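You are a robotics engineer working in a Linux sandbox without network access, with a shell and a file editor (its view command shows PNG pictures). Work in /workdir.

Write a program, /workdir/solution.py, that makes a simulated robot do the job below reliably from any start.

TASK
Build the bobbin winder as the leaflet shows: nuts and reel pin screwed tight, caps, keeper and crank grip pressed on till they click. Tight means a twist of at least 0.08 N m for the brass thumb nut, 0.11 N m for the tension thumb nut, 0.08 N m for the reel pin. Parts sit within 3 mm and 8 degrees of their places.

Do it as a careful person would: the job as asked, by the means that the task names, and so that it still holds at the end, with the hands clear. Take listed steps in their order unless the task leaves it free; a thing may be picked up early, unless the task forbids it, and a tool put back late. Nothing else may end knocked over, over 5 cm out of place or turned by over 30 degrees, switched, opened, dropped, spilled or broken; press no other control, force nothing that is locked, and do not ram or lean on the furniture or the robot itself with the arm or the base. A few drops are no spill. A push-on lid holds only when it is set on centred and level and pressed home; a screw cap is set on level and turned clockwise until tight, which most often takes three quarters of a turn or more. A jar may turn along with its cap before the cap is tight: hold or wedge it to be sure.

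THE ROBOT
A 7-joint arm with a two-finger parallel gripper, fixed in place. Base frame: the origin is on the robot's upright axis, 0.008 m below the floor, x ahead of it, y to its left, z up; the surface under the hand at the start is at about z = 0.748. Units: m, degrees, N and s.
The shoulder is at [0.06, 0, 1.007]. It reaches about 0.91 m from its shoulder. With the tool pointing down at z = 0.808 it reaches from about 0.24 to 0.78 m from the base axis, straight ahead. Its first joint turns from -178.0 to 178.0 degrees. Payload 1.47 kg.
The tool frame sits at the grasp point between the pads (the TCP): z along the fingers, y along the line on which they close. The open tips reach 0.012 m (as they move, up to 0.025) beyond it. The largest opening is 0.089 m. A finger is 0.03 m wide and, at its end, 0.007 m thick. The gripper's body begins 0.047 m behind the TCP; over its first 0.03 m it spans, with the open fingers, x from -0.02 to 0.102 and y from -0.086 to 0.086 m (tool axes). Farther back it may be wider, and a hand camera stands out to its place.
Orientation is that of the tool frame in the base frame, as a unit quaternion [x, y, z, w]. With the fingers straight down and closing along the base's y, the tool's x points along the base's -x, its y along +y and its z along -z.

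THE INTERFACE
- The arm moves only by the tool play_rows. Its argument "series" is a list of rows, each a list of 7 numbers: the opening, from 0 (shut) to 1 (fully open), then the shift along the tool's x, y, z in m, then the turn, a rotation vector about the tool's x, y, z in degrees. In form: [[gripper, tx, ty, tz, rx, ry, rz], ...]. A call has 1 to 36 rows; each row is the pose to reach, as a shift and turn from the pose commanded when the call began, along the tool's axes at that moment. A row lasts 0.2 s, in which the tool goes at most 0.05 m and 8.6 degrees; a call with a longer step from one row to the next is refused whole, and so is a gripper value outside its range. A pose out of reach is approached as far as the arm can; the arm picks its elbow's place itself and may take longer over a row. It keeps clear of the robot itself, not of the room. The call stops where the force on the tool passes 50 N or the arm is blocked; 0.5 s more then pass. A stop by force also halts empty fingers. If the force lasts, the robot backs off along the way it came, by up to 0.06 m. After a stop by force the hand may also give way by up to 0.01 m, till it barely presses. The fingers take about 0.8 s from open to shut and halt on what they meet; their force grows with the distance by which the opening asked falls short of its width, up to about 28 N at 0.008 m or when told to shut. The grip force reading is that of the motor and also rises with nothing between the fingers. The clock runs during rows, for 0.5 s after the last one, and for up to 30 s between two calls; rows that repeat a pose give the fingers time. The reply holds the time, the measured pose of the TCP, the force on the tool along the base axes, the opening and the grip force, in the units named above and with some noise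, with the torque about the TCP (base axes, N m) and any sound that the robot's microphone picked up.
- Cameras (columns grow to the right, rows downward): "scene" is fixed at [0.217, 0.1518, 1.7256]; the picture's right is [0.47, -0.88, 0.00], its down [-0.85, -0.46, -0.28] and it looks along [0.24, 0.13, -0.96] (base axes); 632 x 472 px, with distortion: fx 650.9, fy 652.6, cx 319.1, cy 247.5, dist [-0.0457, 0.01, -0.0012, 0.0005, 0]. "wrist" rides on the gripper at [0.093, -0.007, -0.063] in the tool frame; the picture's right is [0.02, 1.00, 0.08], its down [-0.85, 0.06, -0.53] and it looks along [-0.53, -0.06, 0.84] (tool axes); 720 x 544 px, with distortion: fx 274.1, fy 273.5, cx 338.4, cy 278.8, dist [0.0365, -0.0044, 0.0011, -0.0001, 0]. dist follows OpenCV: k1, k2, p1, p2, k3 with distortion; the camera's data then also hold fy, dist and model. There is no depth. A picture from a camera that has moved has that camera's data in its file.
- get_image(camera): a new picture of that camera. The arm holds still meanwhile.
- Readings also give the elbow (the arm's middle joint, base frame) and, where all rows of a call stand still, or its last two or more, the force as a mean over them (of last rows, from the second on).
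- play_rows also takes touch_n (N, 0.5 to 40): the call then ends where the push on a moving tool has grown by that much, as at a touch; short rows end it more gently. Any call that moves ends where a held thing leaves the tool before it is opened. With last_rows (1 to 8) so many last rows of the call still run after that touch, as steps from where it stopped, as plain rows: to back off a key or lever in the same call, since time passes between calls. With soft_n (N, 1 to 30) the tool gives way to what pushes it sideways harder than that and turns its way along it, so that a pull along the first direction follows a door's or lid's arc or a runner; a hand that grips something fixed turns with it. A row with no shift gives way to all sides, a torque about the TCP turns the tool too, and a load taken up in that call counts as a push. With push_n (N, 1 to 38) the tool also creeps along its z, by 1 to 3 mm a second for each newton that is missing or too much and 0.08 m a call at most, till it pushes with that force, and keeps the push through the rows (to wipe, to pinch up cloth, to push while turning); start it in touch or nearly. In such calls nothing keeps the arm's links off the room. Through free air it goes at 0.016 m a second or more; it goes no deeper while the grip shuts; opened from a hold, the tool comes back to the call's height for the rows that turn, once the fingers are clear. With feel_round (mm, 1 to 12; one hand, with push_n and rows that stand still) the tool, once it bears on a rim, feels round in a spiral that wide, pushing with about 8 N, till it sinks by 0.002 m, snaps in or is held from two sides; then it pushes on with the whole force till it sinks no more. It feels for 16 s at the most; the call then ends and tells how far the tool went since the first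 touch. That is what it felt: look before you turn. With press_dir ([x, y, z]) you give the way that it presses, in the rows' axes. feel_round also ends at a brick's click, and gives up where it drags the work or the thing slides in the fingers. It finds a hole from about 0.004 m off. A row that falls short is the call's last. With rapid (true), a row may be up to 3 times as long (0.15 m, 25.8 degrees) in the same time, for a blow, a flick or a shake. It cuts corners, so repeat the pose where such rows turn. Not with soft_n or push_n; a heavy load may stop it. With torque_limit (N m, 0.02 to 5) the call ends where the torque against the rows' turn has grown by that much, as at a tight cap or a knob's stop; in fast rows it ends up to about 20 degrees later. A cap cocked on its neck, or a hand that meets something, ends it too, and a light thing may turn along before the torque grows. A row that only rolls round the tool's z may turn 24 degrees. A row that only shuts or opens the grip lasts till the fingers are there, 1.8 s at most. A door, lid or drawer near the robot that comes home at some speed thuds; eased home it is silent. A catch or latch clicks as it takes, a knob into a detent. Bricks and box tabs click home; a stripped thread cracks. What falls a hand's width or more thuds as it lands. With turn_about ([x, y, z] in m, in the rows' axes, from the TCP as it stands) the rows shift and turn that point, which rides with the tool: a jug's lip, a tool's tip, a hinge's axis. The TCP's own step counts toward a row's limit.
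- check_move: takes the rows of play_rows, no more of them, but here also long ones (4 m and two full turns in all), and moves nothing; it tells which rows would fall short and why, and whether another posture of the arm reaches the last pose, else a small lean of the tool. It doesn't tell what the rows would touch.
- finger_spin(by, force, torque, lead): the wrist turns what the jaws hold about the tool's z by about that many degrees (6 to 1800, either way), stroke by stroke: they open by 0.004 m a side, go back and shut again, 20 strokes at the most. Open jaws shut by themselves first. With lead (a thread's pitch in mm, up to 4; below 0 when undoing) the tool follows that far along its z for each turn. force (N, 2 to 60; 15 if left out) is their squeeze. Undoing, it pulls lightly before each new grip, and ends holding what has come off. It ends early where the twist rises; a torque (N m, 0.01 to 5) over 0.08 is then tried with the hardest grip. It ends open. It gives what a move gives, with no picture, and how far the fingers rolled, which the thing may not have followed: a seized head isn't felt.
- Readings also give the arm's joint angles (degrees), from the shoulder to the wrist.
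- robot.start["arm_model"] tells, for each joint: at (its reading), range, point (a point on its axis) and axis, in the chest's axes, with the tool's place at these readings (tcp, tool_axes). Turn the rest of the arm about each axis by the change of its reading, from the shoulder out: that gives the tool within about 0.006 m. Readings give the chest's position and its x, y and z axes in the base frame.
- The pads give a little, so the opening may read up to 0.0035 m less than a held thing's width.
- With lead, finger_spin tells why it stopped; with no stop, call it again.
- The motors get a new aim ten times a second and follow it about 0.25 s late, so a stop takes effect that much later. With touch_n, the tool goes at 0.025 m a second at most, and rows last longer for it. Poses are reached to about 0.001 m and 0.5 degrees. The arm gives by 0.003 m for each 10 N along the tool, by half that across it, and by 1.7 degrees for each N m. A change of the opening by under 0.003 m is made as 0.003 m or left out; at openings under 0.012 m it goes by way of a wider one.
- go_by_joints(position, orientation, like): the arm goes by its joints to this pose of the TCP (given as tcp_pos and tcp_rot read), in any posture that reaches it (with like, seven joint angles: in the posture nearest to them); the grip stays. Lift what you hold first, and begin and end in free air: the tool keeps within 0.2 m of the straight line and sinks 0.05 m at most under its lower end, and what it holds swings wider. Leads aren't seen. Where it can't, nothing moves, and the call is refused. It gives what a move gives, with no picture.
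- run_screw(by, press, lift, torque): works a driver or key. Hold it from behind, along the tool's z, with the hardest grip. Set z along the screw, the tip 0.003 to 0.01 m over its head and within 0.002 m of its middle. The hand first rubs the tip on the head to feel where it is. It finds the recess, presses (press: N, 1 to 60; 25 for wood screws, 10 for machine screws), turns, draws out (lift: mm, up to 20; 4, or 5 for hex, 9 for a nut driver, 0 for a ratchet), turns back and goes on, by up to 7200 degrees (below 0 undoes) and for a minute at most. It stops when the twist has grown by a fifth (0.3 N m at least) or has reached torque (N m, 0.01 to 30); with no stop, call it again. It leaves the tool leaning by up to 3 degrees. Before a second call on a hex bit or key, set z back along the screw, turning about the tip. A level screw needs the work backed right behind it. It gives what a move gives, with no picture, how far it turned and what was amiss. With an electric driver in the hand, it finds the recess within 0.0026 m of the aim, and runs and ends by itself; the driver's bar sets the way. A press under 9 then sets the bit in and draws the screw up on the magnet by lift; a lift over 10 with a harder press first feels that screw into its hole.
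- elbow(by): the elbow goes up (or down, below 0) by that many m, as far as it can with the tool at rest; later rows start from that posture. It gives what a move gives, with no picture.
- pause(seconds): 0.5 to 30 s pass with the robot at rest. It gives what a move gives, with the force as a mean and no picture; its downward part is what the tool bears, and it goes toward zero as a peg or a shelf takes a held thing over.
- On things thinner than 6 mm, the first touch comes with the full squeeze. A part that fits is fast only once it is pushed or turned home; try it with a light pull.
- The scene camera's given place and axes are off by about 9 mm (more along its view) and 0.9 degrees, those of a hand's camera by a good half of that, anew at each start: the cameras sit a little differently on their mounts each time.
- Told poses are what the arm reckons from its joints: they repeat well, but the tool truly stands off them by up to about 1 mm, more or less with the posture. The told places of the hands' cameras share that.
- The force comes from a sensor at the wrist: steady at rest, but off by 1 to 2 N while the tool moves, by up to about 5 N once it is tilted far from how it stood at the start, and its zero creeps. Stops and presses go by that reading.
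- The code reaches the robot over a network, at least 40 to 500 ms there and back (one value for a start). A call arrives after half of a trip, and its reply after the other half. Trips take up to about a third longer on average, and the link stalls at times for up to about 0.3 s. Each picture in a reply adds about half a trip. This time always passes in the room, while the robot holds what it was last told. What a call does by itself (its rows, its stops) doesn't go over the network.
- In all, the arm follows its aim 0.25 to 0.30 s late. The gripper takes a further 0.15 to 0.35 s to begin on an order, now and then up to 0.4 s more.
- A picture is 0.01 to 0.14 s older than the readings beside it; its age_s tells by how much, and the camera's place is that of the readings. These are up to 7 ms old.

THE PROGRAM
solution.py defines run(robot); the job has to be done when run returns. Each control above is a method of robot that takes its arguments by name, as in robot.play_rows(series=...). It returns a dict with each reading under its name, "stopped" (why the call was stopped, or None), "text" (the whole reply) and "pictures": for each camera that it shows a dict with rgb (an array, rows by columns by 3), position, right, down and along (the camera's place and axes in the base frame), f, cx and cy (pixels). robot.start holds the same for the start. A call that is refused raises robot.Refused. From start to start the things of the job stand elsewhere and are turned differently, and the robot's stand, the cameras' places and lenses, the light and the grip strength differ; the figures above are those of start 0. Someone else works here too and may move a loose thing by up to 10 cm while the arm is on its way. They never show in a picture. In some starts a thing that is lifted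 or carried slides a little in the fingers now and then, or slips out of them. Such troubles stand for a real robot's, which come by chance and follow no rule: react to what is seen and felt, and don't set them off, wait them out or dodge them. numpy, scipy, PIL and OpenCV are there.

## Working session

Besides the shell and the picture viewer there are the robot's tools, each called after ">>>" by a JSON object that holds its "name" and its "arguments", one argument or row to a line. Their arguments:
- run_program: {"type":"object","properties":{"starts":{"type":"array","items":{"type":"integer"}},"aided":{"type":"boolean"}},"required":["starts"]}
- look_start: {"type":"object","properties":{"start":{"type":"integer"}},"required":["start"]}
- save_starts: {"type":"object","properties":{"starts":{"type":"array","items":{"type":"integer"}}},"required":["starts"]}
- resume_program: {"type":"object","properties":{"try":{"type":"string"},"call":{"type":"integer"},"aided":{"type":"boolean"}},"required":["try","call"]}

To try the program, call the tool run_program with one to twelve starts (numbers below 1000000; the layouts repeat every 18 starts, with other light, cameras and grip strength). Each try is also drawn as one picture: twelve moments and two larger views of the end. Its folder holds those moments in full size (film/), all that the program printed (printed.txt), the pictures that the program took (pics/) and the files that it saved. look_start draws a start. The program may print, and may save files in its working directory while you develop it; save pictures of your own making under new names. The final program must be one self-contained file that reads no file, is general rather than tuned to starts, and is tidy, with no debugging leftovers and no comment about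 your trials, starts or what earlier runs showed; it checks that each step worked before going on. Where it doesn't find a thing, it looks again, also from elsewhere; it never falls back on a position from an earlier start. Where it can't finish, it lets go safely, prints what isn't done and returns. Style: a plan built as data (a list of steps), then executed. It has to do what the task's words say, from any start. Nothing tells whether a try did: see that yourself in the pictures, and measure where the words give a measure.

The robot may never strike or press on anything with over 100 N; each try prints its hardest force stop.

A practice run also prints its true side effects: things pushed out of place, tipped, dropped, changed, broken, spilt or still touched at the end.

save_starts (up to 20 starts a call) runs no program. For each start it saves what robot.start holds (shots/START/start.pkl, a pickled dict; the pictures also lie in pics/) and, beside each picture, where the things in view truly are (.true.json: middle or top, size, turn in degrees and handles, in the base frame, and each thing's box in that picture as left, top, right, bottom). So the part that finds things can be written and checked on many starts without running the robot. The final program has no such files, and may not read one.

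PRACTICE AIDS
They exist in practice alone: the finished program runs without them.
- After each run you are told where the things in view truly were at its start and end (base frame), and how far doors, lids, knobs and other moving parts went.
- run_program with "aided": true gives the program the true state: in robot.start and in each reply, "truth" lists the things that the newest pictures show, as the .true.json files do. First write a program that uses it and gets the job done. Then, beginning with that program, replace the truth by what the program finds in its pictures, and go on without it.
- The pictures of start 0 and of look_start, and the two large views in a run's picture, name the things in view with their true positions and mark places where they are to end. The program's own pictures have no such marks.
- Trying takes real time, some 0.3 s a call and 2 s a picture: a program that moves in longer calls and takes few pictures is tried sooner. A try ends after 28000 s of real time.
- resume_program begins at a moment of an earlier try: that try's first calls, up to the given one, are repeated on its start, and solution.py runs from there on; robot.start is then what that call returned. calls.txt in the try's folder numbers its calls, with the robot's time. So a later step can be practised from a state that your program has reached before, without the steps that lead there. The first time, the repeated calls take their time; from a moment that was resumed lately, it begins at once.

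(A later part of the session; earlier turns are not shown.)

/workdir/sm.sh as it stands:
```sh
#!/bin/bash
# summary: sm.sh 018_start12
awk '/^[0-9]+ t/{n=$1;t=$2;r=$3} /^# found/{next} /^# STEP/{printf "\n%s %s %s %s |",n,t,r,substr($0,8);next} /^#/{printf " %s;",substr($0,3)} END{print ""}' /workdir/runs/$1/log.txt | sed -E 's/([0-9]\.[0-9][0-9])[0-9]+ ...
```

>>> {"name": "run_program", "arguments": {
  "starts": [3011,3014,3016,3017,3018,3019,3020,3021,3022,3023],
  "aided": true
}}

```text
start 3011: the program ran to its end; ended at 1654 s after 727 calls; force stops 0; side effects: none; picture: runs/028_start3011/film.png
truly, at the start (base frame, m): winder base middle [0.473, 0.189, 0.76], turned -51.0 degrees; spacer collar middle [0.314, 0.302, 0.746], turned 46.0 degrees; spacer collar middle [0.379, 0.158, 0.74], turned -134.0 degrees; spacer collar middle [0.261, 0.272, 0.746], turned -64.0 degrees; hand wheel middle [0.318, 0.402, 0.754], turned -71.0 degrees; idler wheel middle [0.494, 0.287, 0.743], turned -139.0 degrees; spindle pulley middle [0.336, 0.27, 0.757], turned 127.0 degrees; bobbin middle [0.58, -0.097, 0.747], turned -149.0 degrees; tension disc middle [0.571, 0.007, 0.75], turned -59.0 degrees; tension disc middle [0.611, -0.043, 0.75], turned -38.0 degrees; tension spring middle [0.744, 0.051, 0.748], turned 72.0 degrees; felt washer middle [0.695, 0.028, 0.75], turned 142.0 degrees; thread reel middle [0.584, 0.187, 0.758], turned 117.0 degrees; brass thumb nut middle [0.411, 0.408, 0.747], turned 108.0 degrees; crank grip middle [0.398, 0.463, 0.749], turned 111.0 degrees; idler cap middle [0.372, 0.103, 0.742], turned 103.0 degrees
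truly, at the end (base frame, m): winder base middle [0.472, 0.187, 0.76], turned -52.0 degrees; spacer collar middle [0.477, 0.181, 0.753], turned -97.0 degrees; hand wheel middle [0.432, 0.239, 0.769], turned -54.0 degrees; idler wheel middle [0.461, 0.202, 0.763], turned 168.0 degrees; spindle pulley middle [0.478, 0.181, 0.772], turned 105.0 degrees; bobbin middle [0.478, 0.181, 0.773], turned 84.0 degrees; tension disc middle [0.487, 0.141, 0.758], turned -8.0 degrees; tension disc middle [0.487, 0.141, 0.761], turned -9.0 degrees; tension spring middle [0.488, 0.141, 0.768], turned 93.0 degrees; thread reel middle [0.534, 0.133, 0.792], turned 118.0 degrees; brass thumb nut middle [0.432, 0.239, 0.781], turned 144.0 degrees; crank grip middle [0.445, 0.222, 0.779], turned 121.0 degrees; idler cap middle [0.461, 0.202, 0.776], turned 116.0 degrees; bobbin keeper middle [0.478, 0.181, 0.785], turned 141.0 degrees; tension thumb nut middle [0.487, 0.141, 0.779], turned 92.0 degrees; reel cap middle [0.534, 0.133, 0.82], turned 38.0 degrees
brass thumb nut: tight at 0.17 N m
bobbin: the arm stopped short (stopped in row 15: the held thing left the tool; the commanded pose is now the measured one)
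tension thumb nut: tight at 0.23 N m
reel pin: tight at 0.16 N m
The bobbin winder is built.

start 3014: the program ran to its end; ended at 1711 s after 755 calls; force stops 0; side effects: none; picture: runs/028_start3014/film.png
truly, at the start (base frame, m): winder base middle [0.417, -0.174, 0.771], turned 163.0 degrees; spacer collar middle [0.237, -0.091, 0.749], turned -9.0 degrees; spacer collar middle [0.241, -0.13, 0.749], turned 93.0 degrees; spacer collar middle [0.334, 0.045, 0.755], turned 4.0 degrees; hand wheel middle [0.518, 0.05, 0.764], turned 57.0 degrees; idler wheel middle [0.49, -0.278, 0.752], turned 129.0 degrees; spindle pulley middle [0.386, 0.018, 0.767], turned -25.0 degrees; bobbin middle [0.252, -0.461, 0.751], turned 150.0 degrees; tension disc middle [0.359, -0.38, 0.76], turned 89.0 degrees; tension disc middle [0.363, -0.45, 0.76], turned 77.0 degrees; tension spring middle [0.252, -0.32, 0.751], turned 66.0 degrees; felt washer middle [0.482, -0.443, 0.76], turned -104.0 degrees; thread reel middle [0.294, -0.29, 0.769], turned 2.0 degrees; brass thumb nut middle [0.257, -0.181, 0.75], turned 10.0 degrees; crank grip middle [0.362, -0.026, 0.758], turned -58.0 degrees; idler cap middle [0.455, 0.047, 0.757], turned 85.0 degrees
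truly, at the end (base frame, m): winder base middle [0.416, -0.174, 0.771], turned 163.0 degrees; spacer collar middle [0.408, -0.171, 0.763], turned -43.0 degrees; hand wheel middle [0.485, -0.194, 0.781], turned 167.0 degrees; idler wheel middle [0.435, -0.18, 0.774], turned 41.0 degrees; spindle pulley middle [0.408, -0.171, 0.783], turned -52.0 degrees; bobbin middle [0.408, -0.171, 0.785], turned 117.0 degrees; tension disc middle [0.375, -0.142, 0.769], turned 118.0 degrees; tension disc middle [0.374, -0.142, 0.772], turned 112.0 degrees; thread reel middle [0.328, -0.165, 0.806], turned 25.0 degrees; brass thumb nut middle [0.485, -0.194, 0.794], turned -12.0 degrees; crank grip middle [0.462, -0.189, 0.791], turned -23.0 degrees; idler cap middle [0.435, -0.18, 0.788], turned 80.0 degrees; bobbin keeper middle [0.408, -0.171, 0.798], turned -80.0 degrees; tension thumb nut middle [0.375, -0.142, 0.791], turned -53.0 degrees; reel cap middle [0.327, -0.165, 0.836], turned -28.0 degrees; winder parts board middle [0.405, 0.013, 0.748], turned -87.0 degrees
brass thumb nut: tight at 0.28 N m
tension thumb nut: tight at 0.25 N m
reel pin: tight at 0.17 N m
The bobbin winder is built.

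start 3016: the program ran to its end; ended at 1056 s after 506 calls; force stops 0; side effects: none; picture: runs/028_start3016/film.png
truly, at the start (base frame, m): winder base middle [0.419, -0.142, 0.773], turned -97.0 degrees; spacer collar middle [0.505, -0.051, 0.753], turned 71.0 degrees; spacer collar middle [0.257, 0.126, 0.753], turned -9.0 degrees; spacer collar middle [0.239, -0.23, 0.753], turned 136.0 degrees; hand wheel middle [0.459, 0.118, 0.767], turned -14.0 degrees; idler wheel middle [0.252, -0.086, 0.756], turned 145.0 degrees; spindle pulley middle [0.258, 0.161, 0.764], turned -158.0 degrees; bobbin middle [0.302, -0.294, 0.76], turned -73.0 degrees; tension disc middle [0.356, -0.308, 0.763], turned 88.0 degrees; tension disc middle [0.358, -0.371, 0.763], turned -87.0 degrees; tension spring middle [0.335, -0.216, 0.755], turned 124.0 degrees; felt washer middle [0.467, -0.369, 0.763], turned -77.0 degrees; thread reel middle [0.33, -0.172, 0.771], turned -70.0 degrees; brass thumb nut middle [0.362, -0.09, 0.754], turned 121.0 degrees; crank grip middle [0.463, -0.005, 0.756], turned -14.0 degrees; idler cap middle [0.251, -0.002, 0.755], turned -179.0 degrees
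truly, at the end (base frame, m): winder base middle [0.419, -0.142, 0.773], turned -97.0 degrees; hand wheel middle [0.427, -0.077, 0.782], turned -98.0 degrees; idler wheel middle [0.421, -0.125, 0.776], turned -152.0 degrees; spindle pulley middle [0.418, -0.15, 0.785], turned 128.0 degrees; bobbin middle [0.418, -0.15, 0.787], turned -10.0 degrees; tension spring middle [0.335, -0.216, 0.755], turned 124.0 degrees; felt washer middle [0.467, -0.369, 0.763], turned -77.0 degrees; thread reel middle [0.33, -0.172, 0.771], turned -70.0 degrees; brass thumb nut middle [0.427, -0.077, 0.795], turned -177.0 degrees; crank grip middle [0.424, -0.098, 0.792], turned 49.0 degrees; idler cap middle [0.421, -0.124, 0.789], turned 84.0 degrees; bobbin keeper middle [0.656, -0.406, 0.755], turned 64.0 degrees; tension thumb nut middle [0.549, -0.419, 0.754], turned -157.0 degrees; reel pin middle [0.516, -0.277, 0.79], turned 137.0 degrees; reel cap middle [0.295, -0.034, 0.755], turned 8.0 degrees; rear housing middle [0.456, -0.503, 0.761], turned -86.0 degrees
brass thumb nut: tight at 0.16 N m
bobbin keeper: there is no free way for the hand
bobbin keeper: there is no free way for the hand
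bobbin keeper: there is no free way for the hand
bobbin keeper: there is no free way for the hand
bobbin keeper: there is no free way for the hand
bobbin keeper: there is no free way for the hand
bobbin keeper: there is no free way for the hand
bobbin keeper: there is no free way for the hand
bobbin keeper: there is no free way for the hand
bobbin keeper: there is no free way for the hand
Stopped, since the bobbin keeper could not be fitted. Not fitted: bobbin keeper, tension disc, tension disc, tension spring, tension thumb nut, reel pin, felt washer, thread reel, reel cap.

start 3017: the program ran to its end; ended at 1833 s after 787 calls; force stops 0; side effects: none; picture: runs/028_start3017/film.png
truly, at the start (base frame, m): winder base middle [0.481, 0.235, 0.77], turned -41.0 degrees; spacer collar middle [0.461, 0.375, 0.748], turned 97.0 degrees; spacer collar middle [0.216, 0.391, 0.751], turned -109.0 degrees; spacer collar middle [0.199, 0.266, 0.748], turned 168.0 degrees; hand wheel middle [0.289, 0.225, 0.76], turned 143.0 degrees; idler wheel middle [0.329, 0.143, 0.751], turned -63.0 degrees; spindle pulley middle [0.348, 0.332, 0.766], turned -58.0 degrees; bobbin middle [0.413, 0.09, 0.749], turned 127.0 degrees; tension disc middle [0.538, 0.05, 0.758], turned 146.0 degrees; tension disc middle [0.589, 0.002, 0.758], turned -38.0 degrees; tension spring middle [0.44, 0.126, 0.75], turned -163.0 degrees; felt washer middle [0.669, 0.089, 0.759], turned 155.0 degrees; thread reel middle [0.535, 0.308, 0.768], turned -88.0 degrees; brass thumb nut middle [0.373, 0.186, 0.749], turned -27.0 degrees; crank grip middle [0.284, 0.32, 0.756], turned -54.0 degrees; idler cap middle [0.595, 0.146, 0.756], turned -34.0 degrees
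truly, at the end (base frame, m): winder base middle [0.481, 0.235, 0.77], turned -41.0 degrees; spacer collar middle [0.487, 0.23, 0.762], turned 73.0 degrees; hand wheel middle [0.427, 0.283, 0.779], turned -43.0 degrees; idler wheel middle [0.466, 0.248, 0.773], turned 10.0 degrees; spindle pulley middle [0.487, 0.23, 0.782], turned -79.0 degrees; bobbin middle [0.487, 0.23, 0.784], turned 176.0 degrees; tension disc middle [0.505, 0.189, 0.768], turned 154.0 degrees; tension disc middle [0.505, 0.189, 0.771], turned -24.0 degrees; tension spring middle [0.506, 0.188, 0.778], turned -162.0 degrees; thread reel middle [0.557, 0.189, 0.804], turned -112.0 degrees; brass thumb nut middle [0.427, 0.283, 0.793], turned 179.0 degrees; crank grip middle [0.444, 0.267, 0.79], turned 40.0 degrees; idler cap middle [0.466, 0.248, 0.787], turned 35.0 degrees; bobbin keeper middle [0.487, 0.23, 0.797], turned -33.0 degrees; tension thumb nut middle [0.505, 0.189, 0.79], turned -82.0 degrees; reel cap middle [0.557, 0.19, 0.835], turned -3.0 degrees
brass thumb nut: tight at 0.27 N m
tension thumb nut: tight at 0.22 N m
reel pin: tight at 0.17 N m
The bobbin winder is built.

start 3018: the program ran to its end; ended at 1513 s after 677 calls; force stops 0; side effects: none; picture: runs/028_start3018/film.png
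truly, at the start (base frame, m): winder base middle [0.449, 0.315, 0.77], turned -44.0 degrees; spacer collar middle [0.328, 0.327, 0.749], turned -120.0 degrees; spacer collar middle [0.311, 0.387, 0.749], turned 159.0 degrees; spacer collar middle [0.26, 0.449, 0.755], turned -155.0 degrees; hand wheel middle [0.433, 0.464, 0.758], turned -46.0 degrees; idler wheel middle [0.244, 0.301, 0.752], turned 57.0 degrees; spindle pulley middle [0.358, 0.24, 0.761], turned 145.0 degrees; bobbin middle [0.473, 0.193, 0.751], turned 149.0 degrees; tension disc middle [0.495, 0.116, 0.759], turned -47.0 degrees; tension disc middle [0.545, 0.075, 0.759], turned -49.0 degrees; tension spring middle [0.568, 0.136, 0.757], turned -24.0 degrees; felt washer middle [0.615, 0.159, 0.76], turned -49.0 degrees; thread reel middle [0.372, 0.166, 0.768], turned -79.0 degrees; brass thumb nut middle [0.174, 0.433, 0.757], turned 110.0 degrees; crank grip middle [0.526, 0.352, 0.752], turned -4.0 degrees; idler cap middle [0.413, 0.242, 0.751], turned 107.0 degrees
truly, at the end (base frame, m): winder base middle [0.449, 0.315, 0.77], turned -44.0 degrees; spacer collar middle [0.455, 0.31, 0.762], turned -166.0 degrees; hand wheel middle [0.402, 0.361, 0.778], turned -43.0 degrees; idler wheel middle [0.436, 0.328, 0.773], turned 62.0 degrees; spindle pulley middle [0.455, 0.31, 0.781], turned 149.0 degrees; bobbin middle [0.455, 0.31, 0.783], turned -153.0 degrees; tension disc middle [0.47, 0.271, 0.768], turned -29.0 degrees; tension disc middle [0.469, 0.272, 0.77], turned -31.0 degrees; tension spring middle [0.47, 0.27, 0.777], turned -13.0 degrees; thread reel middle [0.518, 0.269, 0.802], turned -97.0 degrees; brass thumb nut middle [0.401, 0.361, 0.791], turned 70.0 degrees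; crank grip middle [0.417, 0.346, 0.788], turned -56.0 degrees; idler cap middle [0.436, 0.328, 0.785], turned 112.0 degrees; bobbin keeper middle [0.455, 0.31, 0.795], turned -76.0 degrees; tension thumb nut middle [0.469, 0.271, 0.788], turned 119.0 degrees; reel cap middle [0.517, 0.269, 0.83], turned -176.0 degrees
brass thumb nut: tight at 0.16 N m
tension thumb nut: tight at 0.21 N m
reel pin: tight at 0.16 N m
The bobbin winder is built.

start 3019: the program ran to its end; ended at 1475 s after 716 calls; force stops 0; side effects: none; picture: runs/028_start3019/film.png
truly, at the start (base frame, m): winder base middle [0.504, 0.22, 0.758], turned -3.0 degrees; spacer collar middle [0.721, 0.519, 0.736], turned -40.0 degrees; spacer collar middle [0.611, 0.554, 0.736], turned -149.0 degrees; spacer collar middle [0.495, 0.322, 0.736], turned 103.0 degrees; hand wheel middle [0.491, 0.453, 0.752], turned -70.0 degrees; idler wheel middle [0.625, 0.364, 0.739], turned -59.0 degrees; spindle pulley middle [0.601, 0.435, 0.755], turned -151.0 degrees; bobbin middle [0.462, 0.36, 0.738], turned -7.0 degrees; tension disc middle [0.448, 0.067, 0.747], turned -94.0 degrees; tension disc middle [0.447, -0.003, 0.747], turned -73.0 degrees; tension spring middle [0.648, 0.244, 0.738], turned -13.0 degrees; felt washer middle [0.566, -0.005, 0.747], turned -74.0 degrees; thread reel middle [0.748, -0.019, 0.756], turned 126.0 degrees; brass thumb nut middle [0.569, 0.328, 0.738], turned -43.0 degrees; crank grip middle [0.661, 0.177, 0.739], turned -15.0 degrees; idler cap middle [0.447, 0.525, 0.744], turned 12.0 degrees
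truly, at the end (base frame, m): winder base middle [0.504, 0.221, 0.758], turned -3.0 degrees; spacer collar middle [0.513, 0.22, 0.75], turned -42.0 degrees; hand wheel middle [0.432, 0.225, 0.768], turned -2.0 degrees; idler wheel middle [0.484, 0.222, 0.762], turned -124.0 degrees; spindle pulley middle [0.513, 0.22, 0.771], turned -82.0 degrees; bobbin middle [0.513, 0.22, 0.773], turned 49.0 degrees; tension disc middle [0.552, 0.2, 0.756], turned -86.0 degrees; tension disc middle [0.552, 0.2, 0.759], turned -55.0 degrees; tension spring middle [0.551, 0.2, 0.767], turned -110.0 degrees; felt washer middle [0.581, -0.149, 0.745], turned -35.0 degrees; thread reel middle [0.594, 0.232, 0.789], turned -107.0 degrees; brass thumb nut middle [0.432, 0.225, 0.781], turned -26.0 degrees; crank grip middle [0.456, 0.224, 0.778], turned 158.0 degrees; idler cap middle [0.484, 0.222, 0.776], turned -13.0 degrees; bobbin keeper middle [0.513, 0.22, 0.786], turned -16.0 degrees; tension thumb nut middle [0.552, 0.2, 0.779], turned -74.0 degrees
brass thumb nut: tight at 0.16 N m
tension thumb nut: tight at 0.21 N m
reel pin: tight at 0.16 N m
The bobbin winder is built.

start 3020: the program ran to its end; ended at 2725 s after 1197 calls; force stops 0; side effects: none; picture: runs/028_start3020/film.png
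truly, at the start (base frame, m): winder base middle [0.442, -0.176, 0.758], turned -85.0 degrees; spacer collar middle [0.26, 0.09, 0.742], turned 9.0 degrees; spacer collar middle [0.296, -0.172, 0.736], turned -12.0 degrees; spacer collar middle [0.37, 0.096, 0.742], turned -4.0 degrees; hand wheel middle [0.513, 0.079, 0.751], turned -46.0 degrees; idler wheel middle [0.301, -0.038, 0.745], turned 176.0 degrees; spindle pulley middle [0.239, -0.184, 0.749], turned 38.0 degrees; bobbin middle [0.326, -0.214, 0.738], turned -79.0 degrees; tension disc middle [0.345, -0.358, 0.747], turned 99.0 degrees; tension disc middle [0.35, -0.429, 0.747], turned 84.0 degrees; tension spring middle [0.555, -0.408, 0.744], turned -2.0 degrees; felt washer middle [0.471, -0.417, 0.748], turned -90.0 degrees; thread reel middle [0.321, -0.294, 0.756], turned 120.0 degrees; brass thumb nut middle [0.362, -0.171, 0.738], turned 94.0 degrees; crank grip middle [0.352, -0.112, 0.739], turned 55.0 degrees; idler cap middle [0.264, -0.094, 0.738], turned -126.0 degrees
truly, at the end (base frame, m): winder base middle [0.439, -0.176, 0.758], turned -87.0 degrees; hand wheel middle [0.435, -0.103, 0.768], turned -83.0 degrees; idler wheel middle [0.438, -0.156, 0.762], turned -170.0 degrees; spindle pulley middle [0.44, -0.185, 0.771], turned 52.0 degrees; bobbin middle [0.44, -0.185, 0.773], turned -13.0 degrees; tension disc middle [0.423, -0.227, 0.756], turned 138.0 degrees; tension disc middle [0.424, -0.227, 0.759], turned 108.0 degrees; tension spring middle [0.424, -0.227, 0.767], turned 27.0 degrees; thread reel middle [0.462, -0.265, 0.794], turned 135.0 degrees; brass thumb nut middle [0.435, -0.103, 0.782], turned 5.0 degrees; crank grip middle [0.438, -0.127, 0.779], turned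 -9.0 degrees; idler cap middle [0.438, -0.156, 0.776], turned -121.0 degrees; bobbin keeper middle [0.44, -0.185, 0.786], turned -119.0 degrees; tension thumb nut middle [0.424, -0.227, 0.779], turned -91.0 degrees; reel cap middle [0.461, -0.264, 0.825], turned -132.0 degrees; winder parts board middle [0.413, -0.388, 0.741], turned -85.0 degrees
brass thumb nut: tight at 0.27 N m
crank grip: the crank grip was not found
crank grip: the crank grip was not found
crank grip: the crank grip was not found
crank grip: the crank grip was not found
crank grip: the crank grip was not found
crank grip: the crank grip was not found
tension thumb nut: tight at 0.25 N m
reel pin: tight at 0.16 N m
The bobbin winder is built.

start 3021: the program ran to its end; ended at 1709 s after 709 calls; force stops 0; side effects: none; picture: runs/028_start3021/film.png
truly, at the start (base frame, m): winder base middle [0.448, -0.083, 0.758], turned -19.0 degrees; spacer collar middle [0.381, 0.093, 0.743], turned -173.0 degrees; spacer collar middle [0.375, 0.121, 0.743], turned -172.0 degrees; spacer collar middle [0.505, 0.207, 0.737], turned 127.0 degrees; hand wheel middle [0.516, 0.134, 0.751], turned 129.0 degrees; idler wheel middle [0.658, 0.179, 0.74], turned 30.0 degrees; spindle pulley middle [0.557, 0.029, 0.749], turned 93.0 degrees; bobbin middle [0.37, -0.191, 0.739], turned 175.0 degrees; tension disc middle [0.389, -0.274, 0.747], turned -95.0 degrees; tension disc middle [0.39, -0.341, 0.747], turned 98.0 degrees; tension spring middle [0.3, -0.066, 0.739], turned -139.0 degrees; felt washer middle [0.504, -0.339, 0.748], turned 99.0 degrees; thread reel middle [0.459, -0.347, 0.762], turned 15.0 degrees; brass thumb nut middle [0.56, -0.021, 0.738], turned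 176.0 degrees; crank grip middle [0.291, 0.184, 0.74], turned -95.0 degrees; idler cap middle [0.543, -0.187, 0.739], turned 131.0 degrees
truly, at the end (base frame, m): winder base middle [0.447, -0.083, 0.758], turned -20.0 degrees; spacer collar middle [0.455, -0.085, 0.75], turned 15.0 degrees; hand wheel middle [0.383, -0.06, 0.767], turned -20.0 degrees; idler wheel middle [0.43, -0.076, 0.761], turned -99.0 degrees; spindle pulley middle [0.455, -0.085, 0.77], turned 146.0 degrees; bobbin middle [0.456, -0.086, 0.772], turned -56.0 degrees; tension disc middle [0.486, -0.115, 0.756], turned -65.0 degrees; tension disc middle [0.486, -0.115, 0.759], turned 128.0 degrees; tension spring middle [0.486, -0.114, 0.766], turned -134.0 degrees; felt washer middle [0.532, -0.096, 0.766], turned -163.0 degrees; thread reel middle [0.533, -0.096, 0.791], turned 46.0 degrees; brass thumb nut middle [0.383, -0.06, 0.78], turned 124.0 degrees; crank grip middle [0.404, -0.068, 0.777], turned 179.0 degrees; idler cap middle [0.43, -0.076, 0.774], turned -144.0 degrees; bobbin keeper middle [0.455, -0.085, 0.784], turned 72.0 degrees; tension thumb nut middle [0.486, -0.115, 0.777], turned 37.0 degrees
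brass thumb nut: tight at 0.30 N m
tension thumb nut: tight at 0.20 N m
reel pin: tight at 0.18 N m
The bobbin winder is built.

start 3022: the program ran to its end; ended at 1662 s after 756 calls; force stops 0; side effects: none; picture: runs/028_start3022/film.png
truly, at the start (base frame, m): winder base middle [0.476, 0.16, 0.766], turned -52.0 degrees; spacer collar middle [0.272, 0.276, 0.751], turned 58.0 degrees; spacer collar middle [0.253, 0.221, 0.745], turned 81.0 degrees; spacer collar middle [0.268, 0.329, 0.751], turned 60.0 degrees; hand wheel middle [0.432, 0.407, 0.76], turned 94.0 degrees; idler wheel middle [0.5, 0.517, 0.748], turned 147.0 degrees; spindle pulley middle [0.366, 0.106, 0.757], turned 0.0 degrees; bobbin middle [0.337, 0.14, 0.747], turned 103.0 degrees; tension disc middle [0.565, 0.027, 0.755], turned 134.0 degrees; tension disc middle [0.609, -0.019, 0.755], turned -36.0 degrees; tension spring middle [0.585, -0.119, 0.747], turned -81.0 degrees; felt washer middle [0.689, 0.055, 0.756], turned 124.0 degrees; thread reel middle [0.616, 0.193, 0.764], turned 157.0 degrees; brass thumb nut middle [0.402, 0.34, 0.753], turned 93.0 degrees; crank grip middle [0.618, 0.264, 0.748], turned -25.0 degrees; idler cap middle [0.605, 0.071, 0.753], turned 7.0 degrees
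truly, at the end (base frame, m): winder base middle [0.475, 0.16, 0.766], turned -52.0 degrees; spacer collar middle [0.48, 0.153, 0.759], turned 39.0 degrees; hand wheel middle [0.435, 0.212, 0.775], turned -52.0 degrees; idler wheel middle [0.464, 0.174, 0.769], turned 116.0 degrees; spindle pulley middle [0.48, 0.153, 0.777], turned 15.0 degrees; bobbin middle [0.48, 0.153, 0.779], turned 139.0 degrees; tension disc middle [0.489, 0.113, 0.764], turned 142.0 degrees; tension disc middle [0.489, 0.114, 0.767], turned -19.0 degrees; tension spring middle [0.489, 0.113, 0.774], turned -55.0 degrees; thread reel middle [0.537, 0.104, 0.798], turned 145.0 degrees; brass thumb nut middle [0.435, 0.212, 0.787], turned -93.0 degrees; crank grip middle [0.448, 0.195, 0.784], turned 82.0 degrees; idler cap middle [0.464, 0.174, 0.782], turned 15.0 degrees; bobbin keeper middle [0.48, 0.153, 0.791], turned 133.0 degrees; tension thumb nut middle [0.489, 0.113, 0.785], turned -71.0 degrees; reel cap middle [0.536, 0.104, 0.826], turned 49.0 degrees
idler wheel: the base is no longer where it was
brass thumb nut: tight at 0.25 N m
tension thumb nut: tight at 0.24 N m
reel pin: tight at 0.17 N m
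The bobbin winder is built.

start 3023: the program ran to its end; ended at 4009 s after 1774 calls; force stops 0; side effects: bw reel cap on the floor; picture: runs/028_start3023/film.png
truly, at the start (base frame, m): winder base middle [0.402, -0.234, 0.768], turned -93.0 degrees; spacer collar middle [0.351, -0.423, 0.753], turned 66.0 degrees; spacer collar middle [0.405, 0.051, 0.747], turned -42.0 degrees; spacer collar middle [0.47, -0.215, 0.747], turned -92.0 degrees; hand wheel middle [0.502, -0.003, 0.762], turned 43.0 degrees; idler wheel middle [0.39, -0.074, 0.756], turned -173.0 degrees; spindle pulley middle [0.313, -0.157, 0.759], turned -109.0 degrees; bobbin middle [0.171, -0.499, 0.749], turned 69.0 degrees; tension disc middle [0.286, -0.394, 0.757], turned 81.0 degrees; tension disc middle [0.278, -0.462, 0.757], turned 67.0 degrees; tension spring middle [0.158, -0.537, 0.749], turned 166.0 degrees; felt washer middle [0.395, -0.477, 0.758], turned -86.0 degrees; thread reel middle [0.283, -0.303, 0.766], turned 133.0 degrees; brass thumb nut middle [0.307, -0.251, 0.748], turned -82.0 degrees; crank grip middle [0.329, 0.028, 0.756], turned -12.0 degrees; idler cap middle [0.267, -0.013, 0.755], turned -85.0 degrees
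truly, at the end (base frame, m): winder base middle [0.403, -0.235, 0.768], turned -92.0 degrees; hand wheel middle [0.406, -0.164, 0.778], turned -91.0 degrees; idler wheel middle [0.404, -0.215, 0.772], turned -153.0 degrees; spindle pulley middle [0.402, -0.244, 0.781], turned -103.0 degrees; bobbin middle [0.402, -0.244, 0.783], turned 131.0 degrees; tension disc middle [0.383, -0.283, 0.769], turned 96.0 degrees; tension spring middle [0.382, -0.284, 0.777], turned -160.0 degrees; thread reel middle [0.416, -0.323, 0.803], turned -169.0 degrees; brass thumb nut middle [0.406, -0.164, 0.791], turned 29.0 degrees; crank grip middle [0.405, -0.188, 0.788], turned 10.0 degrees; idler cap middle [0.404, -0.216, 0.786], turned -27.0 degrees; bobbin keeper middle [0.402, -0.244, 0.796], turned 111.0 degrees; tension thumb nut middle [0.383, -0.283, 0.789], turned 127.0 degrees; reel pin middle [0.415, -0.323, 0.797], turned 135.0 degrees; rear housing middle [0.38, -0.622, 0.755], turned -89.0 degrees; front shell middle [0.382, -0.71, 0.754], turned -89.0 degrees
spacer collar: the arm stopped short (stopped in row 7: the held thing left the tool; the commanded pose is now the measured one)
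hand wheel: the arm stopped short (stopped in row 13: the held thing left the tool; the commanded pose is now the measured one)
brass thumb nut: tight at 0.23 N m
crank grip: the crank grip was not found
tension thumb nut: tight at 0.22 N m
reel pin: tight at 0.21 N m
thread reel: the base is no longer where it was
reel cap: the arm stopped short (stopped in row 21: the held thing left the tool; the commanded pose is now the measured one)
reel cap: the reel cap is no longer where it was
reel cap: the reel cap was not found
reel cap: the reel cap was not found
reel cap: the reel cap was not found
reel cap: the reel cap was not found
reel cap: the reel cap was not found
reel cap: the reel cap was not found
reel cap: the reel cap was not found
reel cap: the reel cap was not found
Stopped, since the reel cap could not be fitted. Not fitted: reel cap.
```

```bash
cd /workdir && ls && wc -l src/*.py && ./sm.sh 028_start3019 | tail -30
```

```text
__pycache__
all.sh
cal.pkl
cal0.pkl
dev.py
e1.py
ed.py
ev.sh
fake.py
hues.pkl
leaf.pkl
lg.sh
look.py
mk.sh
mont.py
pics
pl.py
runs
sets.py
shots
sm.sh
sol_027.py
solution.py
src
src_026
src_027
start0
t1.py
t10.py
t11.py
t12.py
t13.py
t14.py
t15.py
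t16.py
t17.py
t18.py
t19.py
t2.py
t20.py
t21.py
t22.py
t23.py
t24.py
t25.py
t26.py
t27.py
t28.py
t29.py
t3.py
t30.py
t31.py
t32.py
t33.py
t34.py
t35.py
t36.py
t37.py
t38.py
t39.py
t4.py
t40.py
t41.py
t42.py
t43.py
t44.py
t45.py
t46.py
t47.py
t48.py
t49.py
t5.py
t50.py
t51.py
t52.py
t53.py
t54.py
t55.py
t56.py
t6.py
t7.py
t8.py
t9.py
tl.py
tr.py
v
worlds
x0.npy
x_collect.py
x_exp1.py
x_exp2.py
x_log.py
x_run.py
    87 src/a_head.py
    71 src/b_kin.py
   131 src/c_view.py
   250 src/d_shape.py
   115 src/e_base.py
    91 src/f_table.py
   357 src/g_find.py
   128 src/h_arm.py
   161 src/i_space.py
   287 src/j_bench.py
   145 src/k_grasp.py
   533 src/l_job.py
    17 src/m_run.py
  2373 total

59 t142 r327 spacer collar | take [0. 0. 26.92] [-100. 0.]; seen [-.16 .1]; left -.26; onpost .0;
77 t175 r364 spacer collar | take [-13.7 0. 27.74] [-160. -20.]; seen [-0. .08]; left -.56; onpost 1.5;
93 t204 r386 spacer collar | take [-15.81 -0. 26.27] [-180. -50.]; seen [.11 .09]; left -.39; onpost -.5;
109 t230 r407 spindle pulley | take [0. 0. 27.66] [-250. 0.]; seen [.13 .58]; left -.50; onpost 1.0;
128 t263 r439 hand wheel | take [0. 0. 21.57] [-240. 0.]; seen [.07 .06]; left -.11; onpost .5; crank -1.3;
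153 t308 r479 idler wheel | take [0. 0. 26.13] [-120. 0.]; seen [-.1 .05]; left -.06; onpost .5; crank -1.0;
172 t338 r512 brass thumb nut | take [0. 0. 27.36] [-180. 0.]; seen [-.03 -.09]; left 8.02; total 2046; onpost .5;
247 t542 r802 idler cap | take [0. 0. 27.63] [-160. 0.]; seen [-.25 -.5]; left 1.20; onpost .0;
273 t580 r846 crank grip | crank -1.1; take [3.17 0. 19.4] [-15. 0.]; seen [-1.15 -.01]; take [-14.06 0. 29.78] [-101. 20.]; seen [-.09 .48]; take [0. 0. 31.22] [-230. 0.]; seen [.01 .09]; left .53; crank 3.1; crank .7; onpost .0;
383 t781 r1037 bobbin | take [0. 0. 26.72] [-240. 0.]; seen [-.1 -.29]; left .04; onpost .0;
400 t805 r1068 bobbin keeper | take [0. 0. 27.61] [-110. 0.]; seen [-.45 .22]; left 1.60; onpost .0;
427 t844 r1137 tension disc | take [0. 0. 23.77] [-190. 0.]; seen [-.29 .06]; left .26; onpost .5;
443 t869 r1168 tension disc | take [0. -0. 23.77] [-200. 0.]; seen [-.07 -.01]; left .87; onpost 1.0;
462 t899 r1226 tension spring | take [0. 0. 27.09] [-90. 0.]; seen [-.11 .08]; left .09; onpost .0;
478 t926 r1258 tension thumb nut | take [0. -0. 27.11] [-200. 0.]; seen [-.12 -.11]; left 4.99; total 2088; onpost -1.0;
568 t1147 r1783 reel pin | take [0. 0. 35.55] [-240. 0.]; seen [-.03 .32]; left 5.12; total 2000; onpost -.5;
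657 t1371 r2242 felt washer | take [0. 0. 23.82] [-160. 0.]; seen [.02 .04]; left .32; onpost .0;
672 t1400 r2271 thread reel | take [-9. 0. 45.11] [50. 0.]; seen [.06 -.06]; left -.63; onpost -1.0;
687 t1435 r2323 reel cap | take [0. 0. 27.65] [-250. 0.]; seen [-.37 -.1]; left 1.75; onpost 1.0;
```

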